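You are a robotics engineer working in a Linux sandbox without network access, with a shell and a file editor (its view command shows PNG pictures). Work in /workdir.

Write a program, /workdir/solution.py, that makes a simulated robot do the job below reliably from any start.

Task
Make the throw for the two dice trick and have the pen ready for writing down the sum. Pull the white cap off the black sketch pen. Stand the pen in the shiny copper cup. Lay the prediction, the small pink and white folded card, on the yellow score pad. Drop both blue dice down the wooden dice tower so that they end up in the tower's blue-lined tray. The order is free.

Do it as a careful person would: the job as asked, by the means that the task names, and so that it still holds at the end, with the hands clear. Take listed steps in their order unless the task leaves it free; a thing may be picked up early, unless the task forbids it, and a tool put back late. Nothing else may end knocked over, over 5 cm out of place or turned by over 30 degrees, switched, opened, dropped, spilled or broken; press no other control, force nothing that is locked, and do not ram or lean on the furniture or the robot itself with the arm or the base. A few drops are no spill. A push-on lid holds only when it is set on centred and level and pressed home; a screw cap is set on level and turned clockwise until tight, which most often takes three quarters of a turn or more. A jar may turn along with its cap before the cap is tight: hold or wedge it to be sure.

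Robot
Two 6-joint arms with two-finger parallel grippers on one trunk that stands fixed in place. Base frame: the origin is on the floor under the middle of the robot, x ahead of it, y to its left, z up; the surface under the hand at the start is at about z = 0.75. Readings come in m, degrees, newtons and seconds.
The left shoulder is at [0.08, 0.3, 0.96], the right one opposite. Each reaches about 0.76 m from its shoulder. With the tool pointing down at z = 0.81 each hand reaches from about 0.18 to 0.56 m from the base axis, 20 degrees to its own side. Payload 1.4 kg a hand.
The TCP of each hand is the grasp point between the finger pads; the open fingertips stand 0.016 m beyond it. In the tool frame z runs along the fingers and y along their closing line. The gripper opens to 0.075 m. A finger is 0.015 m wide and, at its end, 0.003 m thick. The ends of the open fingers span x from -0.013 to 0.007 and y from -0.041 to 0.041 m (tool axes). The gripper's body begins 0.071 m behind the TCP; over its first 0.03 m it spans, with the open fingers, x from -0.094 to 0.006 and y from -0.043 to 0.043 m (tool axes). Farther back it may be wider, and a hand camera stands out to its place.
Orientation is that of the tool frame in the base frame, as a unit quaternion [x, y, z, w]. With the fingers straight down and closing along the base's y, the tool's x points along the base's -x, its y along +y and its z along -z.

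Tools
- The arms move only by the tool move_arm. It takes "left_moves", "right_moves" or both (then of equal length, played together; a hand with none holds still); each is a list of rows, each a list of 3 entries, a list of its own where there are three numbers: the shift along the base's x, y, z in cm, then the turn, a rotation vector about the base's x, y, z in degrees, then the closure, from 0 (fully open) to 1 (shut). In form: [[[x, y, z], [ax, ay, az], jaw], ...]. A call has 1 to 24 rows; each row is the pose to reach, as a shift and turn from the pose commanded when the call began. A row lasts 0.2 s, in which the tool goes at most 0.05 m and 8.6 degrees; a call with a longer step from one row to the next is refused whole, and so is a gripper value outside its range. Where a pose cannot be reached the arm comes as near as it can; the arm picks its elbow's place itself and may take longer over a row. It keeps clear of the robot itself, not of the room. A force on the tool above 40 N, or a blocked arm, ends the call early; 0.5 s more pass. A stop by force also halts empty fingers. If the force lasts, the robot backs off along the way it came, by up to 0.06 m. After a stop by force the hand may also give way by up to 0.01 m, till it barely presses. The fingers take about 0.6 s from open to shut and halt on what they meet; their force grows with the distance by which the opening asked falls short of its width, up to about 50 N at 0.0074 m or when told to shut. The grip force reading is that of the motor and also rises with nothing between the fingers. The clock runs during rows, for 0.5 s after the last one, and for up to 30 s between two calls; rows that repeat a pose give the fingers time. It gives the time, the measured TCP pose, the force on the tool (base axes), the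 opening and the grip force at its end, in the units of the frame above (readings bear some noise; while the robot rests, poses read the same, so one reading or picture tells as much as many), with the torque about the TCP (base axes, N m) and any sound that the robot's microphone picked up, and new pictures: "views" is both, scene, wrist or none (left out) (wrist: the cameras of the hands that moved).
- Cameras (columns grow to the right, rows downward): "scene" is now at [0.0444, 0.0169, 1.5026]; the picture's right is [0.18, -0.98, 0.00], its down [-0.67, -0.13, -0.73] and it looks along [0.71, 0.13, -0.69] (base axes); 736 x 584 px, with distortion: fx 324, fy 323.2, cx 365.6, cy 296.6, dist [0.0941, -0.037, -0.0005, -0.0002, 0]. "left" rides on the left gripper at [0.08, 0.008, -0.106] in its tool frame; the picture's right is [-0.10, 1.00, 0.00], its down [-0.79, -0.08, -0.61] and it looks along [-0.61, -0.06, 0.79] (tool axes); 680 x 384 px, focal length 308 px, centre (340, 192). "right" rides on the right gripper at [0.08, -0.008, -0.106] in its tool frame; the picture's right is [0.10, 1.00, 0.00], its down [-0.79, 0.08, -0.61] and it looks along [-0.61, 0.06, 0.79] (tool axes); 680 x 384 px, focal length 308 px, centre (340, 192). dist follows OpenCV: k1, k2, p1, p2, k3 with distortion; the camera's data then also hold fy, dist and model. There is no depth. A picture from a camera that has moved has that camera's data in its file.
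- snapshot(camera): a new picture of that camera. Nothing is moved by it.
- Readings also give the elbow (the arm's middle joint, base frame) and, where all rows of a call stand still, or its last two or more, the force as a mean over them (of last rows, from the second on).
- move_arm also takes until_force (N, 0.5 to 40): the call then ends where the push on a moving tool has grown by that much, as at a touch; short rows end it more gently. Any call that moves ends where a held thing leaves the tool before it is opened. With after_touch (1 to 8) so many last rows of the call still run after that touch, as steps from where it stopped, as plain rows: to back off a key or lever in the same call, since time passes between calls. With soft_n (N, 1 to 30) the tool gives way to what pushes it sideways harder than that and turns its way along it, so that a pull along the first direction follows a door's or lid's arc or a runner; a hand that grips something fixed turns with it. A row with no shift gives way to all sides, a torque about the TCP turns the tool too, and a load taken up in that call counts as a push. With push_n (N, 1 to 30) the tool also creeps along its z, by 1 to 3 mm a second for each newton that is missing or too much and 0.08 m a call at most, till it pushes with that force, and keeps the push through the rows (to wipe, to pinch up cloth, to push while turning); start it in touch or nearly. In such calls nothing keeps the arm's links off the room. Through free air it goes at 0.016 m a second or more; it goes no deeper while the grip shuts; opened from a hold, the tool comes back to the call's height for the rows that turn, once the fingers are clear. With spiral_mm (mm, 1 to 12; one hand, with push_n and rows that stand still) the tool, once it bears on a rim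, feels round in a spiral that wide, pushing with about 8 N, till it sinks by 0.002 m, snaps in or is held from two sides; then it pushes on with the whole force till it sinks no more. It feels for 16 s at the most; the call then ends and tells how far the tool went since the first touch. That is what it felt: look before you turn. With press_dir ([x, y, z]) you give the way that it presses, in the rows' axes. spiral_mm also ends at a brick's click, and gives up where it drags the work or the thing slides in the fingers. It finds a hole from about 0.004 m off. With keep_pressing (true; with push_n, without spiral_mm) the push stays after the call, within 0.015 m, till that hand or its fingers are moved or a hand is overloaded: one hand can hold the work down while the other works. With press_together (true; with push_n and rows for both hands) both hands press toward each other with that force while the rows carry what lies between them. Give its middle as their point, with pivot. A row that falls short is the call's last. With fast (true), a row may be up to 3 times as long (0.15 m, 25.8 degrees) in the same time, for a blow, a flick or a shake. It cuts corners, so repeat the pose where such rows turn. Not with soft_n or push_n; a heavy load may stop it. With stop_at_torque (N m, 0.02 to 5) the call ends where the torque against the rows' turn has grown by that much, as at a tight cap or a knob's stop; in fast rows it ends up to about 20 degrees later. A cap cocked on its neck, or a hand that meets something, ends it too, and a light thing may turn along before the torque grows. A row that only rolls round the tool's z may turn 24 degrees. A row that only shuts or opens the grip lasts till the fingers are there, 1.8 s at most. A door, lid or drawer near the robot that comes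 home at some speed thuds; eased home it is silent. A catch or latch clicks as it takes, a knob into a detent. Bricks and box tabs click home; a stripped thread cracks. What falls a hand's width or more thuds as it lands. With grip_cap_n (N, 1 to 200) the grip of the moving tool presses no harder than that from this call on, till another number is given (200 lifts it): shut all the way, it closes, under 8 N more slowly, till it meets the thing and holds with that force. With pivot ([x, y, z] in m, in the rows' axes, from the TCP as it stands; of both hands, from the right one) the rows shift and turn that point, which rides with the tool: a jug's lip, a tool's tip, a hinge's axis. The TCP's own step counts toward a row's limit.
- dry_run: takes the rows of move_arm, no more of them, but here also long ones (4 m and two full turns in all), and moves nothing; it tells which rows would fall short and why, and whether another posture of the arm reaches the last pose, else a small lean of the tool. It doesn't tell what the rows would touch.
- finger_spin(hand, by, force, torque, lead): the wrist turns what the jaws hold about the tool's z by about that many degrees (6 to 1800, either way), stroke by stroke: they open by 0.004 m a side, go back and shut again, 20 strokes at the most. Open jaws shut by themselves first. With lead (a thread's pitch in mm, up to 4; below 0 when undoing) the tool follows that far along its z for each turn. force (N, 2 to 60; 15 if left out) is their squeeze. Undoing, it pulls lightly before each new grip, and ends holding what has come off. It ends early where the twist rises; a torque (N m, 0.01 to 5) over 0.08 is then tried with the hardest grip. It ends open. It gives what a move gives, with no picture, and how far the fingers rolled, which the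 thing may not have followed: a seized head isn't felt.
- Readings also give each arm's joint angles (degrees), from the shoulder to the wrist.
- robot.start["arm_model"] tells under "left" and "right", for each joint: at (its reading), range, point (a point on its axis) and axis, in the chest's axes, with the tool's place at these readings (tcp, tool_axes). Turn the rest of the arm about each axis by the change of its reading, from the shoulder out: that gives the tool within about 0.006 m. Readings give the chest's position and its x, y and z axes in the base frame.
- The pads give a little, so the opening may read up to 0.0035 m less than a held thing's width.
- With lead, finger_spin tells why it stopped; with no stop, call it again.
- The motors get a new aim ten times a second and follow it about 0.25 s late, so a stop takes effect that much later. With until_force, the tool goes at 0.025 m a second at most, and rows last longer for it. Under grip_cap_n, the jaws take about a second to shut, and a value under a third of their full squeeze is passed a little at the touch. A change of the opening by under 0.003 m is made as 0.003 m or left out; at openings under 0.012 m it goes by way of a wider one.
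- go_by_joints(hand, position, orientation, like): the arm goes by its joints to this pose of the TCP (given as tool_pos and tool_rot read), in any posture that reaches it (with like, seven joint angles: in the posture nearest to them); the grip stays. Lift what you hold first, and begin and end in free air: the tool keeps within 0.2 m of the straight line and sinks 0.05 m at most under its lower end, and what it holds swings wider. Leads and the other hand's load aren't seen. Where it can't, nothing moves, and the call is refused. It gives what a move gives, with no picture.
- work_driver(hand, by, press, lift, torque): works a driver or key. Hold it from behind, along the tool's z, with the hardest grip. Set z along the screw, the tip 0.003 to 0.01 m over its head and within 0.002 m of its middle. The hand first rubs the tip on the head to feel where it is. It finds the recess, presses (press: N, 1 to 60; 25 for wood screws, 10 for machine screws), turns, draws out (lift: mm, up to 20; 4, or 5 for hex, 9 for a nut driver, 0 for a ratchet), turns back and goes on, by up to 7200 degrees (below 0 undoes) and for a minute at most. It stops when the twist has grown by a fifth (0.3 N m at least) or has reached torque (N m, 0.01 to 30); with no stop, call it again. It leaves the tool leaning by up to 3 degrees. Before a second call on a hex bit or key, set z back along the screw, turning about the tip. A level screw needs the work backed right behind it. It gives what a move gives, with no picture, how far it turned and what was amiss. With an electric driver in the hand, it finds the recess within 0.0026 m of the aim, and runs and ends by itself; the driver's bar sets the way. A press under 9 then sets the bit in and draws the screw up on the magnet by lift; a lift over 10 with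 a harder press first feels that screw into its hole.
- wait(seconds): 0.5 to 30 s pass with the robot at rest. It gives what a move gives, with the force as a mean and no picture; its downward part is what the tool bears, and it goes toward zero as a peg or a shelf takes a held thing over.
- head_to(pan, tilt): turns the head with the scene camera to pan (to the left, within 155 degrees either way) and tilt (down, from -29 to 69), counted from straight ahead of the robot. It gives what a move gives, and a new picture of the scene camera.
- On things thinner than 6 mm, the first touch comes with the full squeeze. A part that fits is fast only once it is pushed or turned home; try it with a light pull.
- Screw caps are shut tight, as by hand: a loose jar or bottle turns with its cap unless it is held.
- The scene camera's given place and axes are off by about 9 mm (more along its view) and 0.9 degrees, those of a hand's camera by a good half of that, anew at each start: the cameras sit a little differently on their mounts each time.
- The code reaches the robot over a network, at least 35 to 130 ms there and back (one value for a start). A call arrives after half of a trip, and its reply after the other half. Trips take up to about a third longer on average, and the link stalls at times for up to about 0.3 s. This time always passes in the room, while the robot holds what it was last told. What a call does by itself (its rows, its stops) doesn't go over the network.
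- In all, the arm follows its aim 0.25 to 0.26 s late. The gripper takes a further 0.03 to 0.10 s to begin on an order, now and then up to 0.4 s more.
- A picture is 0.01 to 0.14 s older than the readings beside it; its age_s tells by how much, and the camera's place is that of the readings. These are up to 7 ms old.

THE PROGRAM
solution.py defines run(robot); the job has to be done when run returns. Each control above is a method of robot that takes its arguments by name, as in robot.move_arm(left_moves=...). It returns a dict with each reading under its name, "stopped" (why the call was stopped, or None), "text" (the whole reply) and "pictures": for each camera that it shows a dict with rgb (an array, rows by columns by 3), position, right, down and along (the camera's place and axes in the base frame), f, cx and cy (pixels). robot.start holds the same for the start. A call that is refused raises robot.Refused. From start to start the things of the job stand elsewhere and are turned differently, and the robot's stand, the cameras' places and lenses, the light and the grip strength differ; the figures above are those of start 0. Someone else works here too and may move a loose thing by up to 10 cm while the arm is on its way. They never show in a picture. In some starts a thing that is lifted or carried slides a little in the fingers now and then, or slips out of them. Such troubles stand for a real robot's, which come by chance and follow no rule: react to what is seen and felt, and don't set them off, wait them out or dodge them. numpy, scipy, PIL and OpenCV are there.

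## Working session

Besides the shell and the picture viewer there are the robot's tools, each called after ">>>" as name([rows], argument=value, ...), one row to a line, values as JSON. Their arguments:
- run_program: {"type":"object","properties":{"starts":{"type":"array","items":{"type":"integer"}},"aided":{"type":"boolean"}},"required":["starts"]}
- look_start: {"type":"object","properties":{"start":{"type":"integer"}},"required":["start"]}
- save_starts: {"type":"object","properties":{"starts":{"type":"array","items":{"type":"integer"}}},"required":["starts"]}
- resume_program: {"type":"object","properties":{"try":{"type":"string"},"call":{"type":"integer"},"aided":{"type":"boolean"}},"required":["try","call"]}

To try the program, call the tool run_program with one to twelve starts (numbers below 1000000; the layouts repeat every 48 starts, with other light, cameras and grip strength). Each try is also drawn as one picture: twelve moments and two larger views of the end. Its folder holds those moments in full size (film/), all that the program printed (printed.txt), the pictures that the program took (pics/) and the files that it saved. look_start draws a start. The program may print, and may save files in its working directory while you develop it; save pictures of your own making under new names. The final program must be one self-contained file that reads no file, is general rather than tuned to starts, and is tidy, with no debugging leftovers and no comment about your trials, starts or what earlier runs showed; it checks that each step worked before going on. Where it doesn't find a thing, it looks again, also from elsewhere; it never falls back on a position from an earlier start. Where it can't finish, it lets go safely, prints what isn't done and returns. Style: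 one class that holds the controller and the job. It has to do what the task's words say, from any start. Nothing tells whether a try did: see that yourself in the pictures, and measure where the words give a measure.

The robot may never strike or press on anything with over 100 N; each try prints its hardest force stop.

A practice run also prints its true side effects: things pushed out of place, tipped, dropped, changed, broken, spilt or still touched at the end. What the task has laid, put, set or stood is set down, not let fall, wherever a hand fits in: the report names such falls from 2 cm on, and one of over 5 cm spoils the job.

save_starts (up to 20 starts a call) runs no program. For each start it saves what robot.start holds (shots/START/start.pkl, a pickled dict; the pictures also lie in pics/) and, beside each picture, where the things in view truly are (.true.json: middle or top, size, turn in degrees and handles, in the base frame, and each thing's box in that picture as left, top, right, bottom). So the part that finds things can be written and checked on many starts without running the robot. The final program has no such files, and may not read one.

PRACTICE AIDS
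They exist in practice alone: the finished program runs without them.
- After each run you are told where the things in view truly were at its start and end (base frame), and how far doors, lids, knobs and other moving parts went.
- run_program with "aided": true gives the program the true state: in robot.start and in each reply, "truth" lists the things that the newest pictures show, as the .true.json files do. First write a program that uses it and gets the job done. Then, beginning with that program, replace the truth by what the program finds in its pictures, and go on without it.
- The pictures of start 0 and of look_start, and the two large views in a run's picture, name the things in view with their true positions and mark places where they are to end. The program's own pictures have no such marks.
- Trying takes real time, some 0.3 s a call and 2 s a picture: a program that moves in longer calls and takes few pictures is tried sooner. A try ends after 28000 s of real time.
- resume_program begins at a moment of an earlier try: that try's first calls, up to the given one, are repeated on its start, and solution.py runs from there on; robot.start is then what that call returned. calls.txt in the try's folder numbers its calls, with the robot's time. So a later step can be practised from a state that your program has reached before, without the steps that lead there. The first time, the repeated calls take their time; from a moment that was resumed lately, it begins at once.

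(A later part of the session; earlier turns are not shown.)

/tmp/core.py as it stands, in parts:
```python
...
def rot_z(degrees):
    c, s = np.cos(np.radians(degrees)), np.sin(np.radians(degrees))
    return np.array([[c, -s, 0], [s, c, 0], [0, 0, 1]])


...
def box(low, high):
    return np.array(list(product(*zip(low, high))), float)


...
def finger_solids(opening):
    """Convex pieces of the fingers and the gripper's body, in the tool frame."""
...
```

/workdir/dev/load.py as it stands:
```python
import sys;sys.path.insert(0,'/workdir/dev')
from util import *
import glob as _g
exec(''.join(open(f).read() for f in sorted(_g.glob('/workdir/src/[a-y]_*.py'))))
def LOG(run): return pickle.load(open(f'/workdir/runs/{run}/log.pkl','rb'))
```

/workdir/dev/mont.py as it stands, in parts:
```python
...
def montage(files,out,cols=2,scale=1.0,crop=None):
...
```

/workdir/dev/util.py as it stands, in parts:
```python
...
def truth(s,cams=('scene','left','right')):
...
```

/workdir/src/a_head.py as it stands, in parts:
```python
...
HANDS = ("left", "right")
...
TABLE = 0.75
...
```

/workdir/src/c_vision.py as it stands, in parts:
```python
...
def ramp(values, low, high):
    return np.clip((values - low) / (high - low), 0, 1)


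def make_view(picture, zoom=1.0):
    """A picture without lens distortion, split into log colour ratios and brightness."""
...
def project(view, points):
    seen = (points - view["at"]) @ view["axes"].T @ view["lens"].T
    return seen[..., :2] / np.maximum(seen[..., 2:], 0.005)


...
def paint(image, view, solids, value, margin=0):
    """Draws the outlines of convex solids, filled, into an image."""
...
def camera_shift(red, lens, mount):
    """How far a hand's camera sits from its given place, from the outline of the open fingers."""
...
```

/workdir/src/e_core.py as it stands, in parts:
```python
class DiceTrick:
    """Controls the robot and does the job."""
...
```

>>> run_program(starts=[0,4,5,7,9,11,12,13])

```text
start 0: the program ran to its end; ended at 98 s after 42 calls; force stops 0; side effects: none; picture: runs/013_start0/film.png
truly, at the start (base frame, m): black sketch pen middle [0.445, 0.144, 0.755], turned -85.0 degrees; copper cup top [0.396, 0.354, 0.754], turned -2.0 degrees; folded card middle [0.582, 0.338, 0.75], turned 8.0 degrees; score pad middle [0.733, 0.208, 0.754], turned -98.0 degrees; blue die middle [0.531, 0.08, 0.759], turned -82.0 degrees; dice tower middle [0.635, -0.199, 0.865], turned -105.0 degrees; blue die middle [0.721, 0.028, 0.759], turned 0.0 degrees; conjuring cup middle [0.396, 0.354, 0.79], turned -2.0 degrees; pen cap middle [0.44, 0.201, 0.755], turned -85.0 degrees; folded card leaf middle [0.583, 0.331, 0.764], turned to 0.3 degrees (shut -50.0, open 120.0); paper drawer middle [0.529, -0.5, 0.643], slid to 0.0 (shut 0.0, open 0.3); dice drawer middle [0.529, 0.6, 0.643], slid to 0.0 (shut 0.0, open 0.3)
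truly, at the end (base frame, m): black sketch pen middle [0.445, 0.144, 0.755], turned -85.0 degrees; folded card middle [0.582, 0.338, 0.75], turned 8.0 degrees; score pad middle [0.733, 0.208, 0.754], turned -98.0 degrees; blue die middle [0.531, 0.08, 0.759], turned -82.0 degrees; dice tower middle [0.635, -0.199, 0.865], turned -105.0 degrees; blue die middle [0.721, 0.028, 0.759], turned 0.0 degrees; conjuring cup middle [0.396, 0.354, 0.79], turned -2.0 degrees; dice tray middle [0.445, 0.785, 0.769], turned -88.0 degrees
truly, parts that move: folded card leaf turns from -50 (shut) to 120 (open) degrees: 0.3 at the start, 0.3 to 0.3 on the way, 0.3 at the end; paper drawer slides from 0 (shut) to 300 (open) mm: 0 at the start, 0 to 0 on the way, 0 at the end; dice drawer slides from 0 (shut) to 300 (open) mm: 0 at the start, 0 to 0 on the way, 0 at the end; card box tongue turns from 0 (shut) to 95 (open) degrees: -7 at the start, -7 to -7 on the way, -7 at the end
 -0.1 -0. ] dq [-0.2 -0.2 -0.5  1.7 -0.4  5. ] head [-1.   0.1  0.1] [ -3.   2. -14.]
l pen 69 play [ 0.1  0.1  0.  -0.  -0.  -0. ] dq [-0.2 -0.1 -0.6  1.6 -0.4  5. ] head [-1.1  0.1  0.1] [ -3.   1. -14.]
skip (0.36, 0.3, 0.9)
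skip (0.36, 0.08, 0.88)
skip (0.4, 0.05, 0.9)
r cal 65 play [-0. -0. -0.  0.  0.  0.] dq [-0.3 -0.1 -0.   0.2  0.5  1.5] head [-1.1  0.1  0.2] [ -4.   1. -13.]
mount 1 True [-1.7  0.7  2.6]
r die 0 50 play [-0.   0.   0.   0.   0.   0.1] dq [-0.4 -0.3 -0.   0.9  0.3  1.2] head [-1.1  0.1  0.4] [ -4.   0. -12.]
r die 1 0 play [0. 0. 0. 0. 0. 0.] dq [-0.4 -0.3 -0.   0.9  0.3  1.2] head [-1.1  0.1  0.4] [ -4.   0. -12.]
r pen 56 play [ 0.1  0.   0.1  0.1  0.  -0.1] dq [-0.2 -0.3  0.1  0.7  0.5  1.4] head [-1.   0.1  0.4] [ -4.   1. -11.]
r tower 0 play [0. 0. 0. 0. 0. 0.] dq [-0.2 -0.3  0.1  0.7  0.5  1.4] head [-1.   0.1  0.4] [ -4.   1. -11.]
r tray 68 play [ 0.1 -0.1 -0.1 -0.1 -0.3  0.1] dq [-0.2 -0.4  0.3  0.5  0.4  1.3] head [-1.1  0.1  0.3] [ -4.   0. -12.]
............................................................................................................................................................................................................................................................................................................................................................................................................................................................................................................................................................................................................................................................................................................................................................................................................................................................................................................................................................................................................................................................................................................................................................................................................................................................................................................................................................................................................................................................................................................................................................

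start 4: the program crashed; ended at 75 s after 38 calls; force stops 0; side effects: none; picture: runs/013_start4/film.png
truly, at the start (base frame, m): black sketch pen middle [0.345, 0.144, 0.755], turned -85.0 degrees; copper cup top [0.365, 0.37, 0.754], turned -45.0 degrees; folded card middle [0.444, 0.37, 0.75], turned 93.0 degrees; score pad middle [0.63, 0.17, 0.754], turned -108.0 degrees; blue die middle [0.494, -0.049, 0.759], turned -162.0 degrees; dice tower middle [0.566, -0.239, 0.865], turned -38.0 degrees; blue die middle [0.514, 0.031, 0.759], turned 93.0 degrees; conjuring cup middle [0.365, 0.37, 0.79], turned -45.0 degrees; folded card leaf middle [0.451, 0.371, 0.764], turned to 0.3 degrees (shut -50.0, open 120.0); pen cap middle [0.34, 0.201, 0.755], turned -85.0 degrees; paper drawer middle [0.429, -0.5, 0.643], slid to 0.0 (shut 0.0, open 0.3); card box tongue middle [0.794, -0.186, 0.769], turned to -7.0 degrees (shut 0.0, open 95.0); card box flap middle [0.793, -0.185, 0.758], turned to 37.0 degrees (shut 0.0, open 90.0)
truly, at the end (base frame, m): black sketch pen middle [0.345, 0.144, 0.755], turned -85.0 degrees; copper cup top [0.365, 0.37, 0.754], turned -45.0 degrees; folded card middle [0.444, 0.37, 0.75], turned 93.0 degrees; score pad middle [0.63, 0.17, 0.754], turned -108.0 degrees; blue die middle [0.494, -0.049, 0.759], turned -162.0 degrees; dice tower middle [0.566, -0.239, 0.865], turned -38.0 degrees; blue die middle [0.514, 0.031, 0.759], turned 93.0 degrees; conjuring cup middle [0.365, 0.37, 0.79], turned -45.0 degrees; dice tray middle [0.345, 0.785, 0.769], turned -88.0 degrees; folded card leaf middle [0.451, 0.371, 0.764], turned to 0.3 degrees (shut -50.0, open 120.0); dice drawer middle [0.429, 0.6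, 0.643], slid to 0.0 (shut 0.0, open 0.3); paper drawer middle [0.429, -0.5, 0.643], slid to 0.0 (shut 0.0, open 0.3); coin middle [0.46, -0.75, 0.751], turned -90.0 degrees; coin middle [0.485, -0.722, 0.751], turned -10.0 degrees; white die middle [0.5, 0.75, 0.758], turned -78.0 degrees; pen cap middle [0.34, 0.201, 0.755], turned -85.0 degrees
truly, parts that move: folded card leaf turns from -50 (shut) to 120 (open) degrees: 0.3 at the start, 0.3 to 0.3 on the way, 0.3 at the end; paper drawer slides from 0 (shut) to 300 (open) mm: 0 at the start, 0 to 0 on the way, 0 at the end; card box tongue turns from 0 (shut) to 95 (open) degrees: -7 at the start, -7 to -7 on the way, -7 at the end; card box flap turns from 0 (shut) to 90 (open) degrees: 37 at the start, 37 to 37 on the way, 37 at the end; dice drawer slides from 0 (shut) to 300 (open) mm: 0 at the start, 0 to 0 on the way, 0 at the end
e.
  return _methods._mean(a, axis=axis, dtype=dtype,
  ret = ret.dtype.type(ret / rcount)
...................................................................................................................................................................................................................................................................................................................................................................................................................................................................................................................................................................................................................................................................................................................................................................................................................................................................................................................................................................................................................................................................................................................................................................................................................................................................................................................................................................................................................................................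.........................................................................................................
Traceback (most recent call last):
  File "solution.py", line 702, in run
    print('mount', len(vs), d.calibrate_mount(h, vs), (d.errors[ERROR_PART[h]][15:]*1e3).round(1))
                            ~~~~~~~~~~~~~~~~~^^^^^^^
  File "solution.py", line 485, in calibrate_mount
    shift, quality = camera_shift(np.mean([view["red"] for view in views], axis=0), views[0]["lens"],
                                                                                    ~~~~~^^^
IndexError: list index out of range

start 5: the program ran to its end; ended at 112 s after 51 calls; force stops 0; side effects: none; picture: runs/013_start5/film.png
truly, at the start (base frame, m): black sketch pen middle [0.395, 0.044, 0.755], turned -85.0 degrees; folded card middle [0.49, 0.09, 0.75], turned -155.0 degrees; score pad middle [0.635, 0.203, 0.754], turned 90.0 degrees; blue die middle [0.458, -0.056, 0.759], turned 126.0 degrees; dice tower middle [0.601, -0.247, 0.865], turned -107.0 degrees; blue die middle [0.653, -0.044, 0.759], turned -161.0 degrees; conjuring cup middle [0.389, 0.186, 0.79], turned 121.0 degrees; pen cap middle [0.39, 0.101, 0.755], turned -85.0 degrees; folded card leaf middle [0.487, 0.096, 0.764], turned to 0.3 degrees (shut -50.0, open 120.0); dice drawer middle [0.479, 0.5, 0.643], slid to 0.0 (shut 0.0, open 0.3); white die middle [0.585, 0.595, 0.758], turned -40.0 degrees; white die middle [0.55, 0.65, 0.758], turned -78.0 degrees; dice tray middle [0.395, 0.685, 0.769], turned -88.0 degrees; white die middle [0.615, 0.65, 0.758], turned -110.0 degrees
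truly, at the end (base frame, m): black sketch pen middle [0.395, 0.044, 0.755], turned -85.0 degrees; folded card middle [0.49, 0.09, 0.75], turned -155.0 degrees; score pad middle [0.635, 0.203, 0.754], turned 90.0 degrees; blue die middle [0.458, -0.056, 0.759], turned 126.0 degrees; dice tower middle [0.601, -0.247, 0.865], turned -107.0 degrees; blue die middle [0.653, -0.044, 0.759], turned -161.0 degrees; dice tray middle [0.395, 0.685, 0.769], turned -88.0 degrees; white die middle [0.55, 0.65, 0.758], turned -78.0 degrees; dice drawer middle [0.479, 0.5, 0.643], slid to 0.0 (shut 0.0, open 0.3)
truly, parts that move: folded card leaf turns from -50 (shut) to 120 (open) degrees: 0.3 at the start, 0.3 to 0.3 on the way, 0.3 at the end; dice drawer slides from 0 (shut) to 300 (open) mm: 0 at the start, 0 to 0 on the way, 0 at the end; card box flap turns from 0 (shut) to 90 (open) degrees: 37 at the start, 37 to 37 on the way, 37 at the end; card box tongue turns from 0 (shut) to 95 (open) degrees: -7 at the start, -7 to -7 on the way, -7 at the end; paper drawer slides from 0 (shut) to 300 (open) mm: 0 at the start, 0 to 0 on the way, 0 at the end
d [-1.1  0.7  0.1] [14.  6. -8.]
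skip (0.36, 0.3, 0.9)
skip (0.36, 0.08, 0.88)
skip (0.4, 0.05, 0.9)
r cal 45 play [ 0. -0. -0. -0.  0.  0.] dq [ 0.9 -1.1 -0.  -1.3  0.   3.9] head [-1.2  0.6  1. ] [13.  3. -5.]
mount 1 True [-1.3  2.2 -0.9]
r die 0 40 play [ 0.1  0.   0.1  0.2 -0.2 -0. ] dq [ 1.6 -1.2  0.2 -0.9 -0.5  3.2] head [-1.3  0.5  2.2] [12. -2.  3.]
r die 0 49 play [ 0.2  0.   0.  -0.  -0.1  0.2] dq [ 2.1 -1.2  0.6 -1.9 -0.2  3.7] head [-1.4  0.4  2.4] [11. -2.  6.]
TOUCH right 0 [[9.1, 5.9, 5.9, 5.9], [1.1, 6.0, 5.9, 7.8]]
r die 1 41 play [ 0.2 -0.   0.1  0.  -0.2 -0. ] dq [ 2.2 -1.3  1.  -3.1 -0.3  3.5] head [-1.2  0.2  2.8] [13. -2.  5.]
r pen 60 play [-0.2  0.1  0.1  0.3  0.2 -0. ] dq [ 2.2 -1.3  1.  -2.9 -0.3  3.7] head [-1.3  0.2  2.7] [12. -2.  4.]
r tower 0 play [0. 0. 0. 0. 0. 0.] dq [ 2.2 -1.3  1.  -2.9 -0.3  3.7] head [-1.3  0.2  2.7] [12. -2.  4.]
r tray 52 play [ 0.1 -0.2 -0.2 -0.1 -0.5  0.1] dq [ 2.2 -1.4  1.  -3.1 -0.4  3.8] head [-1.2  0.3  2.6] [12. -2.  5.]
..........................................................................................................................................................................................................................................................................................................................................................................................................................................................................................................................................................................................................................................................................................................................................................................................................................................................................................................................................................................................................................................................................................................................................................................................................................................................................................................................................................................................................................................................................................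..................................................................

start 7: the program ran to its end; ended at 120 s after 54 calls; force stops 0; side effects: none; picture: runs/013_start7/film.png
truly, at the start (base frame, m): black sketch pen middle [0.395, 0.144, 0.755], turned -85.0 degrees; folded card middle [0.513, 0.369, 0.75], turned 49.0 degrees; score pad middle [0.617, 0.191, 0.754], turned -147.0 degrees; blue die middle [0.381, 0.002, 0.759], turned 88.0 degrees; dice tower middle [0.61, -0.076, 0.865], turned -69.0 degrees; blue die middle [0.649, 0.075, 0.759], turned 141.0 degrees; conjuring cup middle [0.326, 0.344, 0.79], turned 88.0 degrees; pen cap middle [0.39, 0.201, 0.755], turned -85.0 degrees; folded card leaf middle [0.518, 0.364, 0.764], turned to 0.3 degrees (shut -50.0, open 120.0); paper drawer middle [0.479, -0.5, 0.643], slid to 0.0 (shut 0.0, open 0.3)
truly, at the end (base frame, m): black sketch pen middle [0.395, 0.144, 0.755], turned -85.0 degrees; folded card middle [0.513, 0.369, 0.75], turned 49.0 degrees; score pad middle [0.617, 0.191, 0.754], turned -147.0 degrees; blue die middle [0.381, 0.002, 0.759], turned 88.0 degrees; dice tower middle [0.61, -0.076, 0.865], turned -69.0 degrees; blue die middle [0.649, 0.075, 0.759], turned 141.0 degrees; conjuring cup middle [0.326, 0.344, 0.79], turned 88.0 degrees; dice tray middle [0.395, 0.785, 0.769], turned -88.0 degrees
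truly, parts that move: folded card leaf turns from -50 (shut) to 120 (open) degrees: 0.3 at the start, 0.3 to 0.3 on the way, 0.3 at the end; paper drawer slides from 0 (shut) to 300 (open) mm: 0 at the start, 0 to 0 on the way, 0 at the end; dice drawer slides from 0 (shut) to 300 (open) mm: 0 at the start, 0 to 0 on the way, 0 at the end; card box flap turns from 0 (shut) to 90 (open) degrees: 37 at the start, 37 to 37 on the way, 37 at the end; card box tongue turns from 0 (shut) to 95 (open) degrees: -7 at the start, -7 to -7 on the way, -7 at the end; card box right tab turns from 90 (shut) to 95 (open) degrees: 80 at the start, 80 to 80 on the way, 80 at the end
ead [-0.5 -0.3 -0.1] [-5. -4. -7.]
skip (0.36, 0.3, 0.9)
skip (0.36, 0.08, 0.88)
skip (0.4, 0.05, 0.9)
r cal 62 play [ 0. -0. -0. -0.  0. -0.] dq [ 0.6 -0.2 -0.1 -1.4  0.5 -2.4] head [-0.6 -0.3 -0.1] [-6. -4. -8.]
mount 1 False [ 1.5 -0.1  1.1]
r die 0 61 play [ 0.  0.  0.  0. -0.  0.] dq [ 0.8 -0.2 -0.1 -1.8  0.4 -2.2] head [-0.6 -0.3  0. ] [-6. -5. -7.]
r die 0 69 play [ 0.1  0.   0.   0.  -0.1 -0. ] dq [ 0.8 -0.2 -0.  -2.   0.3 -2.2] head [-0.6 -0.3  0.1] [-6. -5. -7.]
TOUCH right 0 [[8.1, -1.8, -1.8, -2.1], [0.5, 1.7, 4.6, 6.5]]
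r die 1 13 play [ 0.3  0.1 -3.7 10.4 -0.3  0.4] dq [ 0.3 -1.2 -0.4  0.4  0.7 -1.8] head [-0.4 -0.1 -0. ] [-6. -5. -1.]
r pen 52 play [-0.   0.1  0.2  0.1  0.2 -0.4] dq [ 0.2 -1.2 -0.1  0.2  0.6 -2. ] head [-0.5 -0.1 -0.1] [-7. -5. -1.]
r tower 0 play [0. 0. 0. 0. 0. 0.] dq [ 0.2 -1.2 -0.1  0.2  0.6 -2. ] head [-0.5 -0.1 -0.1] [-7. -5. -1.]
r tray 27 play [ 0.1  0.   0.1  0.2  0.  -0.3] dq [ 0.2 -1.2 -0.4  0.5  0.5 -2.2] head [-0.5 -0.1 -0.1] [-6. -6. -2.]
............................................................................................................................................................................................................................................................................................................................................................................................................................................................................................................................................................................................................................................................................................................................................................................................................................................................................................................................................................................................................................................................................................................................................................................................................................................................................................................................................................................................................................................................................................................................................................

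start 9: the program ran to its end; ended at 129 s after 62 calls; force stops 0; side effects: none; picture: runs/013_start9/film.png
truly, at the start (base frame, m): black sketch pen middle [0.345, 0.144, 0.755], turned -85.0 degrees; folded card middle [0.457, 0.293, 0.75], turned -50.0 degrees; score pad middle [0.654, 0.107, 0.754], turned 137.0 degrees; blue die middle [0.459, 0.159, 0.759], turned 101.0 degrees; dice tower middle [0.503, -0.29, 0.865], turned -136.0 degrees; blue die middle [0.502, 0.05, 0.759], turned -105.0 degrees; folded card leaf middle [0.452, 0.289, 0.764], turned to 0.3 degrees (shut -50.0, open 120.0); conjuring cup middle [0.301, 0.359, 0.79], turned 77.0 degrees; pen cap middle [0.34, 0.201, 0.755], turned -85.0 degrees; paper drawer middle [0.429, -0.5, 0.643], slid to 0.0 (shut 0.0, open 0.3)
truly, at the end (base frame, m): black sketch pen middle [0.345, 0.144, 0.755], turned -85.0 degrees; folded card middle [0.457, 0.293, 0.75], turned -50.0 degrees; score pad middle [0.654, 0.107, 0.754], turned 137.0 degrees; blue die middle [0.459, 0.159, 0.759], turned 101.0 degrees; dice tower middle [0.503, -0.29, 0.865], turned -136.0 degrees; blue die middle [0.502, 0.05, 0.759], turned -105.0 degrees; conjuring cup middle [0.301, 0.359, 0.79], turned 77.0 degrees; dice tray middle [0.345, 0.785, 0.769], turned -88.0 degrees; dice drawer middle [0.429, 0.6, 0.643], slid to 0.0 (shut 0.0, open 0.3); coin middle [0.46, -0.75, 0.751], turned -90.0 degrees; paper drawer middle [0.429, -0.5, 0.643], slid to 0.0 (shut 0.0, open 0.3); coin middle [0.485, -0.722, 0.751], turned -10.0 degrees; white die middle [0.5, 0.75, 0.758], turned -78.0 degrees; folded card leaf middle [0.452, 0.289, 0.764], turned to 0.3 degrees (shut -50.0, open 120.0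); pen cap middle [0.34, 0.201, 0.755], turned -85.0 degrees; white die middle [0.535, 0.695, 0.758], turned -40.0 degrees
truly, parts that move: folded card leaf turns from -50 (shut) to 120 (open) degrees: 0.3 at the start, 0.3 to 0.3 on the way, 0.3 at the end; paper drawer slides from 0 (shut) to 300 (open) mm: 0 at the start, 0 to 0 on the way, 0 at the end; dice drawer slides from 0 (shut) to 300 (open) mm: 0 at the start, 0 to 0 on the way, 0 at the end; card box tongue turns from 0 (shut) to 95 (open) degrees: -7 at the start, -7 to -7 on the way, -7 at the end; card box flap turns from 0 (shut) to 90 (open) degrees: 37 at the start, 37 to 37 on the way, 37 at the end
0.3 -0.7] [-3. -2. -5.]
skip (0.36, 0.3, 0.9)
skip (0.36, 0.08, 0.88)
skip (0.4, 0.05, 0.9)
r cal 65 play [ 0. -0. -0. -0.  0. -0.] dq [ 0.7 -0.6 -0.3 -2.5  0.5 -0.1] head [-0.   0.3 -0.6] [-3. -3. -5.]
mount 1 False [ 2.7 -0.1 -0.7]
r die 0 58 play [-0.  -0.  -0.   0.   0.   0.1] dq [ 0.6 -0.7 -0.2 -2.7  0.4 -0.1] head [-0.   0.3 -0.5] [-3. -3. -5.]
r die 1 70 play [ 0.1  0.   0.1  0.1  0.  -0.2] dq [ 0.8 -0.6 -0.2 -2.9  0.3 -0.2] head [-0.   0.3 -0.4] [-3. -4. -5.]
r die 1 63 play [ 0.   0.   0.   0.   0.1 -0.1] dq [ 0.8 -0.6 -0.2 -2.8  0.4 -0.2] head [-0.   0.3 -0.4] [-3. -4. -5.]
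TOUCH right 24 [[8.1, 1.7, 1.7, 1.7], [1.9, 3.5, 5.5, 7.3]]
r pen 64 play [-0.   0.1  0.  -0.2 -0.1  0.1] dq [ 0.7 -0.5 -0.2 -3.2  0.4 -0.5] head [ 0.   0.3 -0.1] [-2. -5. -3.]
r tower 62 play [-0.1 -0.  -0.  -0.1  0.1 -0. ] dq [ 0.8 -0.5 -0.3 -3.2  0.5 -0.5] head [0.1 0.3 0. ] [-2. -5. -2.]
r tray 64 play [ 0.1 -0.  -0.   0.  -0.1 -0.1] dq [ 0.7 -0.5 -0.2 -3.2  0.4 -0.6] head [0.1 0.3 0. ] [-2. -5. -2.]
............................................................................................................................................................................................................................................................................................................................................................................................................................................................................................................................................................................................................................................................................................................................................................................................................................................................................................................................................................................................................................................................................................................................................................................................................................................................................................................................................................................................................................................................................................................................................................

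start 11: the program ran to its end; ended at 136 s after 62 calls; force stops 0; side effects: none; picture: runs/013_start11/film.png
truly, at the start (base frame, m): black sketch pen middle [0.345, 0.044, 0.755], turned -85.0 degrees; copper cup top [0.41, 0.1, 0.754], turned 176.0 degrees; folded card middle [0.423, 0.283, 0.75], turned -63.0 degrees; score pad middle [0.651, 0.063, 0.754], turned -142.0 degrees; blue die middle [0.364, -0.079, 0.759], turned 113.0 degrees; dice tower middle [0.543, -0.385, 0.865], turned 133.0 degrees; blue die middle [0.585, -0.125, 0.759], turned -180.0 degrees; folded card leaf middle [0.416, 0.28, 0.764], turned to 0.3 degrees (shut -50.0, open 120.0); conjuring cup middle [0.41, 0.1, 0.79], turned 176.0 degrees; pen cap middle [0.34, 0.101, 0.755], turned -85.0 degrees; dice drawer middle [0.429, 0.5, 0.643], slid to 0.0 (shut 0.0, open 0.3); white die middle [0.535, 0.595, 0.758], turned -40.0 degrees; white die middle [0.5, 0.65, 0.758], turned -78.0 degrees; dice tray middle [0.345, 0.685, 0.769], turned -88.0 degrees; white die middle [0.565, 0.65, 0.758], turned -110.0 degrees; card box tongue middle [0.794, -0.286, 0.769], turned to -7.0 degrees (shut 0.0, open 95.0)
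truly, at the end (base frame, m): black sketch pen middle [0.345, 0.044, 0.755], turned -85.0 degrees; score pad middle [0.651, 0.063, 0.754], turned -142.0 degrees; blue die middle [0.364, -0.079, 0.759], turned 113.0 degrees; dice tower middle [0.543, -0.385, 0.865], turned 133.0 degrees; blue die middle [0.585, -0.125, 0.759], turned -180.0 degrees; dice tray middle [0.345, 0.685, 0.769], turned -88.0 degrees; white die middle [0.5, 0.65, 0.758], turned -78.0 degrees; paper drawer middle [0.429, -0.6, 0.643], slid to 0.0 (shut 0.0, open 0.3); dice drawer middle [0.429, 0.5, 0.643], slid to 0.0 (shut 0.0, open 0.3); folded card leaf middle [0.416, 0.28, 0.764], turned to 0.3 degrees (shut -50.0, open 120.0); white die middle [0.535, 0.595, 0.758], turned -40.0 degrees
truly, parts that move: folded card leaf turns from -50 (shut) to 120 (open) degrees: 0.3 at the start, 0.3 to 0.3 on the way, 0.3 at the end; dice drawer slides from 0 (shut) to 300 (open) mm: 0 at the start, 0 to 0 on the way, 0 at the end; card box tongue turns from 0 (shut) to 95 (open) degrees: -7 at the start, -7 to -7 on the way, -7 at the end; card box flap turns from 0 (shut) to 90 (open) degrees: 37 at the start, 37 to 37 on the way, 37 at the end; paper drawer slides from 0 (shut) to 300 (open) mm: 0 at the start, 0 to 0 on the way, 0 at the end; number nine tile turns from 0 (shut) to 118 (open) degrees: -0 at the start, -0 to -0 on the way, -0 at the end; number eight tile turns from 0 (shut) to 118 (open) degrees: -0 at the start, -0 to -0 on the way, -0 at the end; card box right tab turns from 90 (shut) to 95 (open) degrees: 80 at the start, 80 to 80 on the way, 80 at the end
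1 False [-1.9  0.  -3. ]
r die 0 63 play [-0.1  0.1  0.1  0.   0.   0. ] dq [-1.  -0.4  0.  -0.8 -1.8  0.1] head [-0.1  0.3 -0.2] [ -2. -12.  16.]
r die 0 64 play [-0.   0.1  0.  -0.   0.   0. ] dq [-1.1 -0.4  0.1 -0.6 -1.8  0.1] head [-0.1  0.3 -0.1] [ -2. -13.  16.]
TOUCH right 0 [[8.3, 0.9, 0.8, 0.6], [1.0, 4.3, 7.8, 10.8]]
r die 1 65 play [ 0.1  0.  -0.  -0.1 -0.  -0.1] dq [-1.  -0.4  0.1 -0.8 -1.8  0.2] head [-0.1  0.4 -0.2] [ -2. -13.  16.]
r die 1 66 play [ 0.   0.   0.   0.  -0.  -0.1] dq [-1.  -0.3  0.1 -0.9 -1.8  0.1] head [-0.1  0.4 -0.2] [ -2. -13.  16.]
TOUCH right 24 [[9.3, -0.6, -0.3, -0.3], [1.3, 3.5, 5.4, 6.6]]
r pen 70 play [-0.   0.   0.  -0.   0.1 -0.1] dq [-1.1 -0.3  0.2 -0.9 -1.8  0.1] head [-0.1  0.4 -0.2] [ -2. -13.  15.]
r tower 47 play [ 0.  -0.  -0.1 -0.1 -0.3  0.2] dq [-1.1 -0.3  0.3 -1.1 -1.9  0.2] head [-0.   0.4 -0.3] [ -2. -14.  15.]
r tray 70 play [ 0.  -0.  -0.  -0.  -0.1 -0. ] dq [-0.9 -0.4  0.1 -1.  -1.9  0.2] head [-0.   0.4 -0.2] [ -2. -14.  16.]
.........................................................................................................................................................................................................................................................................................................................................................................................................................................................................................................................................................................................................................................................................................................................................................................................................................................................................................................................................................................................................................................................................................................................................................................................................................................................................................................................................................................................................................................................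...................................................................................................

start 12: the program crashed; ended at 70 s after 30 calls; force stops 0; side effects: none; picture: runs/013_start12/film.png
truly, at the start (base frame, m): black sketch pen middle [0.345, 0.094, 0.755], turned -85.0 degrees; folded card middle [0.378, 0.356, 0.75], turned 126.0 degrees; score pad middle [0.549, 0.103, 0.754], turned -80.0 degrees; blue die middle [0.458, -0.128, 0.759], turned -160.0 degrees; dice tower middle [0.467, -0.302, 0.865], turned -60.0 degrees; blue die middle [0.642, -0.134, 0.759], turned -80.0 degrees; folded card leaf middle [0.384, 0.361, 0.764], turned to 0.3 degrees (shut -50.0, open 120.0); conjuring cup middle [0.309, 0.246, 0.79], turned 50.0 degrees; pen cap middle [0.34, 0.151, 0.755], turned -85.0 degrees; dice drawer middle [0.429, 0.55, 0.643], slid to 0.0 (shut 0.0, open 0.3); paper drawer middle [0.429, -0.55, 0.643], slid to 0.0 (shut 0.0, open 0.3); white die middle [0.535, 0.645, 0.758], turned -40.0 degrees
truly, at the end (base frame, m): black sketch pen middle [0.345, 0.094, 0.755], turned -85.0 degrees; folded card middle [0.378, 0.356, 0.75], turned 126.0 degrees; score pad middle [0.549, 0.103, 0.754], turned -80.0 degrees; blue die middle [0.458, -0.128, 0.759], turned -160.0 degrees; dice tower middle [0.467, -0.302, 0.865], turned -60.0 degrees; blue die middle [0.642, -0.134, 0.759], turned -80.0 degrees; dice tray middle [0.345, 0.735, 0.769], turned -88.0 degrees; folded card leaf middle [0.384, 0.361, 0.764], turned to 0.3 degrees (shut -50.0, open 120.0); conjuring cup middle [0.309, 0.246, 0.79], turned 50.0 degrees; paper drawer middle [0.429, -0.55, 0.643], slid to 0.0 (shut 0.0, open 0.3); dice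 drawer middle [0.429, 0.55, 0.643], slid to 0.0 (shut 0.0, open 0.3); white die middle [0.5, 0.7, 0.758], turned -78.0 degrees; coin middle [0.46, -0.8, 0.751], turned -90.0 degrees; coin middle [0.485, -0.772, 0.751], turned -10.0 degrees
truly, parts that move: folded card leaf turns from -50 (shut) to 120 (open) degrees: 0.3 at the start, 0.3 to 0.3 on the way, 0.3 at the end; dice drawer slides from 0 (shut) to 300 (open) mm: 0 at the start, 0 to 0 on the way, 0 at the end; paper drawer slides from 0 (shut) to 300 (open) mm: 0 at the start, 0 to 0 on the way, 0 at the end; card box tongue turns from 0 (shut) to 95 (open) degrees: -7 at the start, -7 to -7 on the way, -7 at the end; card box flap turns from 0 (shut) to 90 (open) degrees: 37 at the start, 37 to 37 on the way, 37 at the end
e.
  return _methods._mean(a, axis=axis, dtype=dtype,
  ret = ret.dtype.type(ret / rcount)
............................................................................................................................................................................................................................................................................................................................................................................................................................................................................................................................................................................................................................................................................................................................................................................................................................................................................................................................................................................................................................................................................................................................................................................................................................................................................................................................................................................................................................................................................................................................................................
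Traceback (most recent call last):
  File "solution.py", line 702, in run
    print('mount', len(vs), d.calibrate_mount(h, vs), (d.errors[ERROR_PART[h]][15:]*1e3).round(1))
                            ~~~~~~~~~~~~~~~~~^^^^^^^
  File "solution.py", line 485, in calibrate_mount
    shift, quality = camera_shift(np.mean([view["red"] for view in views], axis=0), views[0]["lens"],
                                                                                    ~~~~~^^^
IndexError: list index out of range

start 13: the program ran to its end; ended at 94 s after 40 calls; force stops 0; side effects: none; picture: runs/013_start13/film.png
truly, at the start (base frame, m): black sketch pen middle [0.445, 0.044, 0.755], turned -85.0 degrees; copper cup top [0.359, 0.101, 0.754], turned -54.0 degrees; score pad middle [0.659, 0.034, 0.754], turned 6.0 degrees; blue die middle [0.599, -0.084, 0.759], turned 133.0 degrees; dice tower middle [0.615, -0.374, 0.865], turned -155.0 degrees; blue die middle [0.761, -0.121, 0.759], turned -137.0 degrees; conjuring cup middle [0.359, 0.101, 0.79], turned -54.0 degrees; pen cap middle [0.44, 0.101, 0.755], turned -85.0 degrees; folded card leaf middle [0.564, 0.168, 0.764], turned to 0.3 degrees (shut -50.0, open 120.0); dice drawer middle [0.529, 0.5, 0.643], slid to 0.0 (shut 0.0, open 0.3); white die middle [0.635, 0.595, 0.758], turned -40.0 degrees; paper drawer middle [0.529, -0.6, 0.643], slid to 0.0 (shut 0.0, open 0.3); dice tray middle [0.445, 0.685, 0.769], turned -88.0 degrees; white die middle [0.6, 0.65, 0.758], turned -78.0 degrees
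truly, at the end (base frame, m): black sketch pen middle [0.445, 0.044, 0.755], turned -85.0 degrees; copper cup top [0.359, 0.101, 0.754], turned -54.0 degrees; folded card middle [0.571, 0.172, 0.75], turned -60.0 degrees; score pad middle [0.659, 0.034, 0.754], turned 6.0 degrees; blue die middle [0.599, -0.084, 0.759], turned 133.0 degrees; dice tower middle [0.615, -0.374, 0.865], turned -155.0 degrees; blue die middle [0.761, -0.121, 0.759], turned -137.0 degrees; dice tray middle [0.445, 0.685, 0.769], turned -88.0 degrees
truly, parts that move: folded card leaf turns from -50 (shut) to 120 (open) degrees: 0.3 at the start, 0.3 to 0.3 on the way, 0.3 at the end; dice drawer slides from 0 (shut) to 300 (open) mm: 0 at the start, 0 to 0 on the way, 0 at the end; paper drawer slides from 0 (shut) to 300 (open) mm: 0 at the start, 0 to 0 on the way, 0 at the end; card box tongue turns from 0 (shut) to 95 (open) degrees: -7 at the start, -7 to -7 on the way, -7 at the end; card box flap turns from 0 (shut) to 90 (open) degrees: 37 at the start, 37 to 37 on the way, 37 at the end; card box right tab turns from 90 (shut) to 95 (open) degrees: 80 at the start, 80 to 80 on the way, 80 at the end
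[-0.3 -0.4 -0.5] [ 2. -8. 12.]
skip (0.36, 0.3, 0.9)
skip (0.36, 0.08, 0.88)
skip (0.4, 0.05, 0.9)
r cal 52 play [-0. -0. -0. -0.  0.  0.] dq [-0.2 -0.  -0.2 -0.2  0.2  3.4] head [-0.3 -0.4 -0.7] [ 3. -7. 12.]
mount 1 False [-1.   1.5  2.7]
r die 0 61 play [ 0.   0.   0.   0.  -0.1 -0.1] dq [-0.5 -0.3 -0.4  1.   0.1  2.9] head [-0.2 -0.3 -1. ] [ 3. -6. 12.]
r die 0 60 play [-0.1  0.   0.   0.   0.   0. ] dq [-0.6 -0.3 -0.4  1.1 -0.1  2.8] head [-0.2 -0.2 -0.9] [ 3. -8. 13.]
TOUCH right 24 [[6.7, 1.4, 0.6, 0.6], [0.4, 3.6, 4.6, 6.0]]
r die 1 36 play [ 0.1 -0.  -0.  -0.   0.1 -0.1] dq [-0.7 -0.3 -0.4  1.1  0.   2.7] head [-0.3 -0.1 -0.9] [ 3. -8. 11.]
r pen 59 play [-0.1  0.   0.  -0.1  0.2 -0.1] dq [-0.8 -0.4 -0.3  1.1  0.   2.6] head [-0.3 -0.1 -1. ] [ 3. -8.  9.]
r tower 0 play [0. 0. 0. 0. 0. 0.] dq [-0.8 -0.4 -0.3  1.1  0.   2.6] head [-0.3 -0.1 -1. ] [ 3. -8.  9.]
r tray 60 play [ 0.1 -0.  -0.   0.1 -0.3  0.1] dq [-1.  -0.5 -0.3  1.3 -0.1  2.5] head [-0.4 -0.1 -1.1] [ 2. -8.  7.]
.........................................................................................................................................................................................................................................................................................................................................................................................................................................................................................................................................................................................................................................................................................................................................................................................................................................................................................................................................................................................................................................................................................................................................................................................................................................................................................................................................................................................................................................................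...................................................................................................
```

```bash
cd /workdir; grep -h TOUCH runs/013*/printed.txt | grep left; cat > /tmp/a.py <<'E'
exec(open('/workdir/dev/load.py').read())
ims=[]
for run in ('013_start0','013_start5','013_start7','013_start9','013_start11','013_start13','012_start2','012_start3'):
    L=LOG(run)
    class R0: start=L[0][2]
    d=DiceTrick(R0)
    for h in HANDS:
        vs=[make_view(r['pictures'][h]) for n,k,r in L if h in r.get('pictures',{}) and r[h+'_width']>0.074]
        m=d.given_mount[h];out=[]
        for sub in (vs[:1],vs[:3],vs[3:],vs):
            red=np.mean([v['red'] for v in sub],0);s,q=camera_shift(red,vs[0]['lens'],m);out.append(f'{(m[1]@s*1e3).round(1)} {q:.2f}')
        print(run[4:],h[0],len(vs),*out)
        if h=='right' and len(ims)<4:
            im=cv2.cvtColor((ramp(red,-.1,.7)*255).astype(np.uint8),cv2.COLOR_GRAY2BGR);im=cv2.resize(im,None,fx=2,fy=2)
            v={'at':m[0]+s,'axes':m[1],'lens':np.diag([2,2,1])@vs[0]['lens']}
            for so in finger_solids(0.075)[:4]: cv2.polylines(im,[cv2.convexHull(project(v,so).astype(np.int32))],True,(0,0,255),1)
            ims.append(im[230:660,260:1120])
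montage(ims,'view/a.png',2,0.85)
E
python3 /tmp/a.py
```

```text
TOUCH left 16 [[9.9, 0.4, -0.1, -0.0], [1.9, 4.4, 5.3, 6.8]]
TOUCH left 0 [[7.0, 1.4, 1.4, 0.7], [1.7, 4.7, 4.6, 6.0]]
TOUCH left 24 [[9.4, 0.7, -0.6, -0.6], [1.6, 2.8, 4.2, 7.1]]
TOUCH left 24 [[9.1, -0.5, -0.9, -1.8], [2.3, 3.4, 4.3, 6.0]]
TOUCH left 16 [[8.7, -0.7, -1.5, -1.5], [2.2, 3.0, 4.6, 6.3]]
TOUCH left 16 [[9.0, -2.8, -6.0, -6.0], [1.2, 1.7, 3.0, 4.7]]
TOUCH left 0 [[7.8, 0.4, 0.3, -0.2], [1.3, 4.4, 7.7, 7.6]]
TOUCH left 0 [[8.2, 0.4, 0.4, -0.2], [0.4, 4.6, 4.8, 8.0]]
TOUCH left 8 [[7.1, 0.4, 0.3, -0.1], [1.6, 4.4, 6.1, 5.9]]
start0 l 9 [-5.4  2.3 -5.4] 0.34 [-5.6  1.9 -4.7] 0.33 [-5.6  2.1 -5.3] 0.20 [-5.6  2.2 -5.4] 0.26
start0 r 7 [-1.8  1.3  2.8] 0.24 [-1.9  1.1  2.6] 0.18 [-2.1  1.7  3.9] 0.07 [-2.2  1.1  3.6] 0.11
start5 l 9 [1.1 0.9 7.9] 0.32 [1.1 1.1 7.5] 0.29 [1.  1.1 7.5] 0.23 [1.1 1.1 7.5] 0.25
start5 r 8 [ 0.1  4.8 -8.3] 0.19 [-0.1  5.  -8.6] 0.18 [-0.1  5.1 -9. ] 0.16 [-0.1  4.9 -8.4] 0.17
start7 l 9 [ 3.2  0.7 -0. ] 0.28 [3.3 0.7 0.4] 0.27 [3.3 1.3 0.2] 0.26 [ 3.3  1.2 -0. ] 0.26
start7 r 10 [2.2 0.4 3.4] 0.25 [ 2.3 -0.1  3.6] 0.17 [  8.4  -0.6 -20.4] 0.07 [1.7 0.2 5.3] 0.07
start9 l 10 [ 2.3  0.8 -2.4] 0.31 [ 2.2  0.9 -2.4] 0.30 [ 2.1  0.9 -2.6] 0.31 [ 2.1  0.9 -2.6] 0.31
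start9 r 8 [-0.9  4.8  6.4] 0.20 [-1.2  5.2  6. ] 0.11 [0.1 6.2 0.7] 0.11 [-1.6  4.9  7.3] 0.11
start11 l 8 [ -2.1   5.8 -18.9] 0.30 [ -2.    6.4 -19.5] 0.30 [ -2.2   6.3 -19.7] 0.26 [ -2.1   6.4 -19.9] 0.28
start11 r 9 [-4.3 -0.4  3.2] 0.22 [-4.3 -0.6  3.8] 0.17 [-4.3 -0.4  3.2] 0.19 [-4.3 -0.4  3.4] 0.19
start13 l 7 [-7.8 -3.1  2.3] 0.31 [-7.7 -2.4  1.9] 0.27 [-7.9 -2.4  1.5] 0.18 [-7.8 -2.4  1.9] 0.22
start13 r 8 [-0.9  3.9  7.3] 0.26 [-1.3  3.9  7.9] 0.12 [-0.4  3.9  4.1] 0.11 [-0.4  3.7  4.9] 0.11
start2 l 10 [-3.4 -0.6  4.1] 0.32 [-3.4 -0.7  4.5] 0.32 [-3.4 -0.7  4.5] 0.26 [-3.4 -0.6  4.3] 0.28
start2 r 9 [7.3 7.1 9.8] 0.27 [7.3 7.4 9. ] 0.23 [7.1 7.4 8.3] 0.17 [7.2 7.4 8.4] 0.19
start3 l 11 [-0.6  2.1 -2.4] 0.31 [-0.6  2.2 -2.6] 0.33 [-0.7  2.2 -3. ] 0.32 [-0.6  2.2 -2.8] 0.32
start3 r 9 [ 3.  -8.1 -3. ] 0.17 [ 1.9 -7.9 -0.4] 0.16 [ 0.7 -8.3  3.4] 0.19 [ 0.8 -8.3  3.4] 0.17
```

View /workdir/view/a.png

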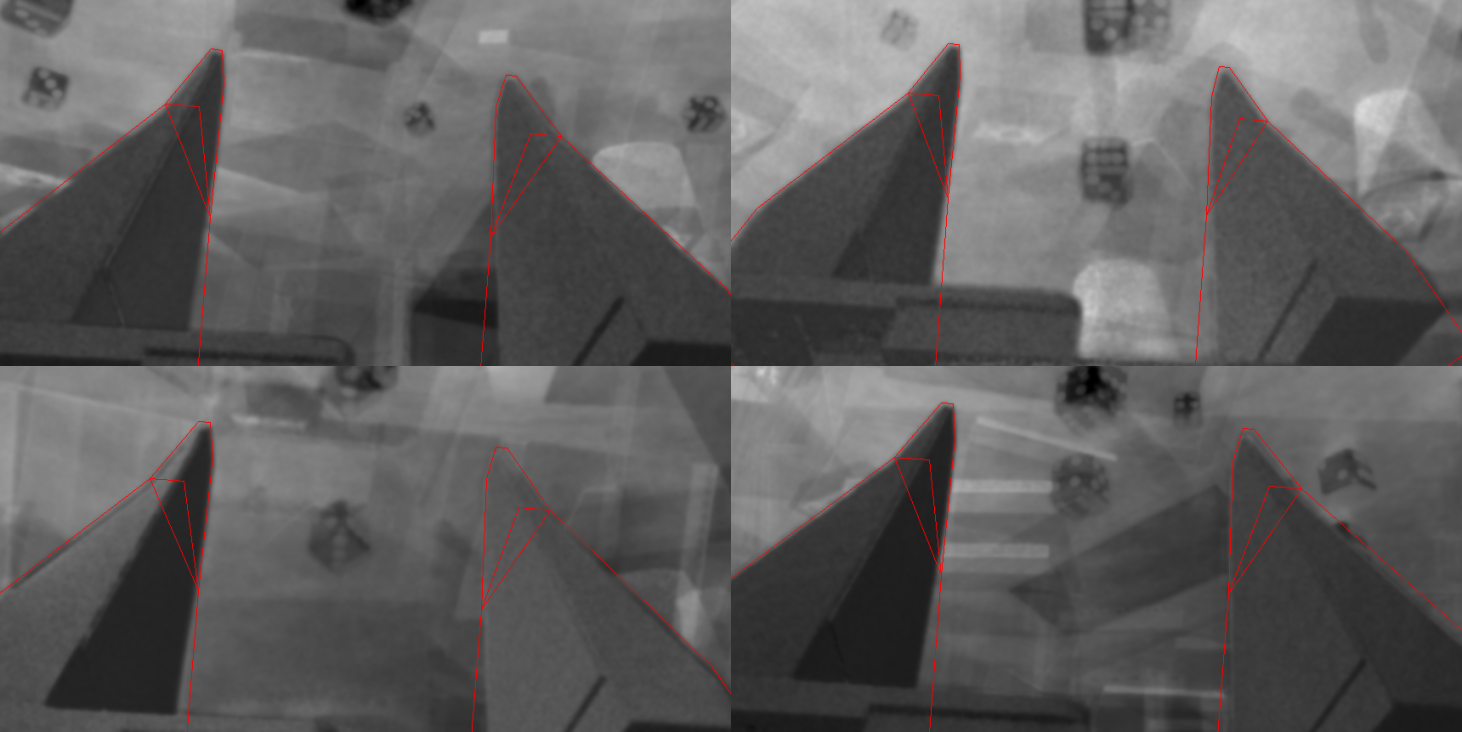

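```bash
cd /workdir; cat >> dev/load.py <<'E'
RUNS=['013_start0','012_start2','012_start3','013_start5','013_start7','013_start9','013_start11','013_start13']
def DATA(run):
    L=LOG(run);V=pickle.load(open(f'/workdir/runs/{run}/views.pkl','rb'));s=int(run.split('start')[1])
    pic=[r for n,k,r in L if n=='head_to'][0]['pictures']['scene']
    head=make_view(pic,2.0);head.update(V['head']);head['rgb']=undist(pic,2.0);out=[]
    for v in V['views']:
        r=L[v['call']][2];p=r['pictures'][v['hand']];w=make_view(p);w.update(at=v['at'],axes=v['axes'],rgb=p['rgb'],tag=v['tag'],hand=v['hand'])
        paint(w['valid'],{**w,'at':v['mount'][0],'axes':v['mount'][1]},finger_solids(r[v['hand']+'_width']),0,4);out.append(w)
    return s,head,out
def undist(picture,zoom):
    lens=np.array([[picture["f"],0,picture["cx"]],[0,picture.get("fy",picture["f"]),picture["cy"]],[0,0,1]]);rgb=picture['rgb']
    maps=cv2.initUndistortRectifyMap(lens,np.array(picture.get("dist",[0.0]*5),float),None,np.diag([zoom,zoom,1.0])@lens,(int(rgb.shape[1]*zoom),int(rgb.shape[0]*zoom)),cv2.CV_32FC1)
    return cv2.remap(rgb,*maps,cv2.INTER_LINEAR)
def bgr(v): return np.ascontiguousarray(v['rgb'][...,::-1])
def wire(im,v,pts,col=(0,255,0),k=1):
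    u=project(v,pts)*k
    for i in range(8):
        for b in(1,2,4):
            if not i&b: cv2.line(im,tuple(u[i].round().astype(int).tolist()),tuple(u[i|b].round().astype(int).tolist()),col,1)
def crop(im,c,w,h=None):
    h=h or w;c=np.round(c).astype(int);im=cv2.copyMakeBorder(im,h,h,w,w,cv2.BORDER_CONSTANT);x=int(np.clip(c[0]+w-w//2,0,im.shape[1]-w));y=int(np.clip(c[1]+h-h//2,0,im.shape[0]-h));return im[y:y+h,x:x+w].copy()
E
cat > /tmp/a.py <<'E'
exec(open('/workdir/dev/load.py').read())
ims=[]
for run in RUNS:
    s,head,vs=DATA(run);t=truth(s)['dice tower'][0];c=np.array([*t['centre'][:2],TABLE]);R=rot_z(t['yaw'])
    im=bgr(head)
    wire(im,head,box((-.056,.023,0),(.056,.135,.23))@R.T+c);wire(im,head,box((-.056,-.135,0),(.056,.023,.035))@R.T+c,(0,255,255))
    ims.append(crop(im,project(head,c+[0,0,.1]),380,400))
montage(ims,'view/a.png',4,1)
E
python3 /tmp/a.py
```

```text
(no output)
```

View /workdir/view/a.png

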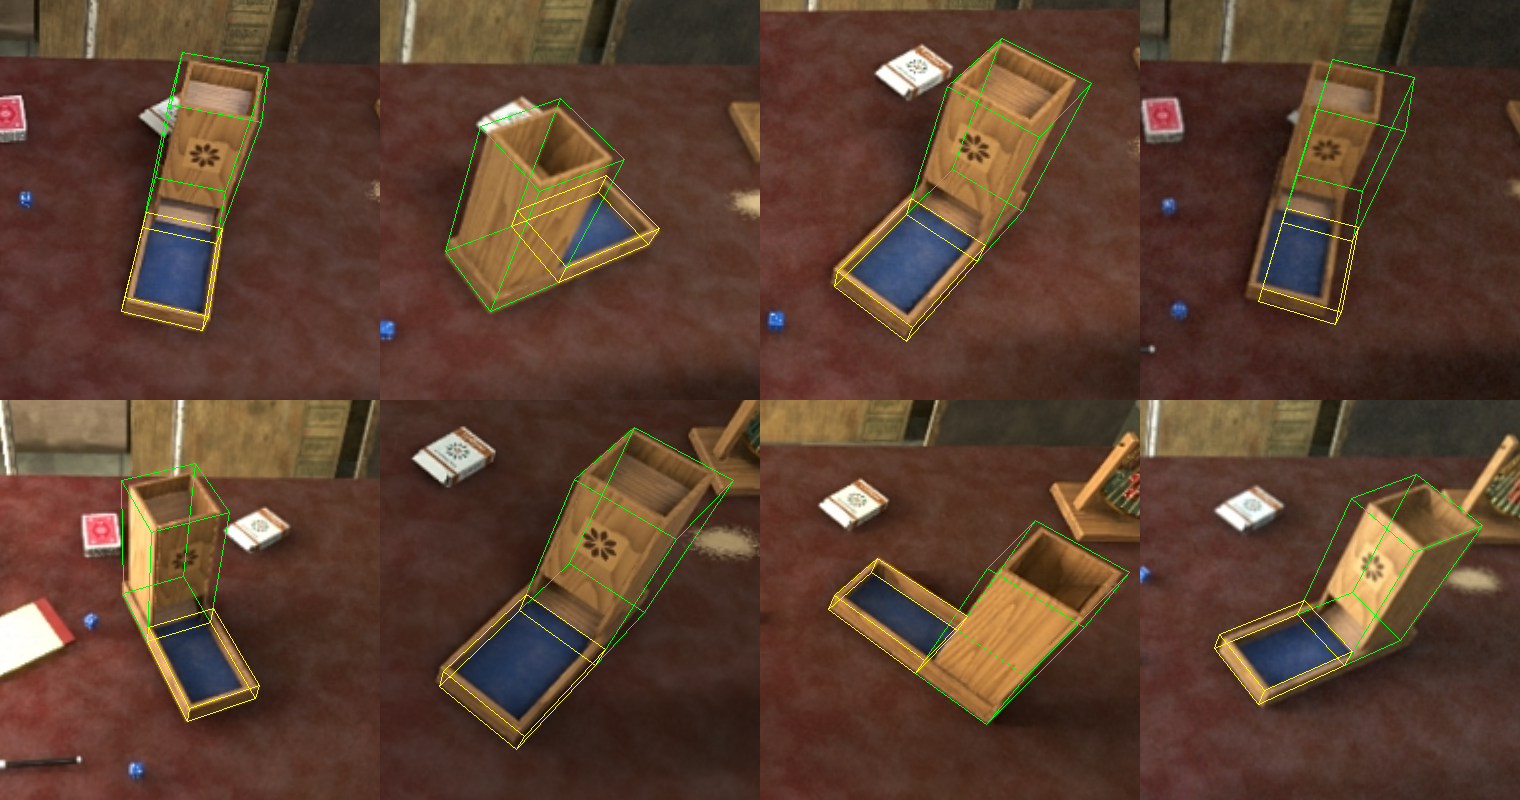

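```bash
cd /workdir; cat > /tmp/a.py <<'E'
exec(open('/workdir/dev/load.py').read())
ims=[]
for run in RUNS:
    s,head,vs=DATA(run);T=truth(s)
    for n,tag in (('conjuring cup','cup'),('folded card','card')):
        c=np.array(T[n][0]['centre'])+[0,0,0.01];ims.append(cv2.resize(crop(bgr(head),project(head,c),110),(190,190),interpolation=cv2.INTER_CUBIC))
        w=[v for v in vs if v['tag']==tag]
        ims.append(cv2.resize(crop(bgr(w[0]),project(w[0],c),240 if tag=='cup' else 160),(190,190)) if w else ims[-1]*0)
montage(ims,'view/a.png',8,1)
E
python3 /tmp/a.py
```

```text
(no output)
```

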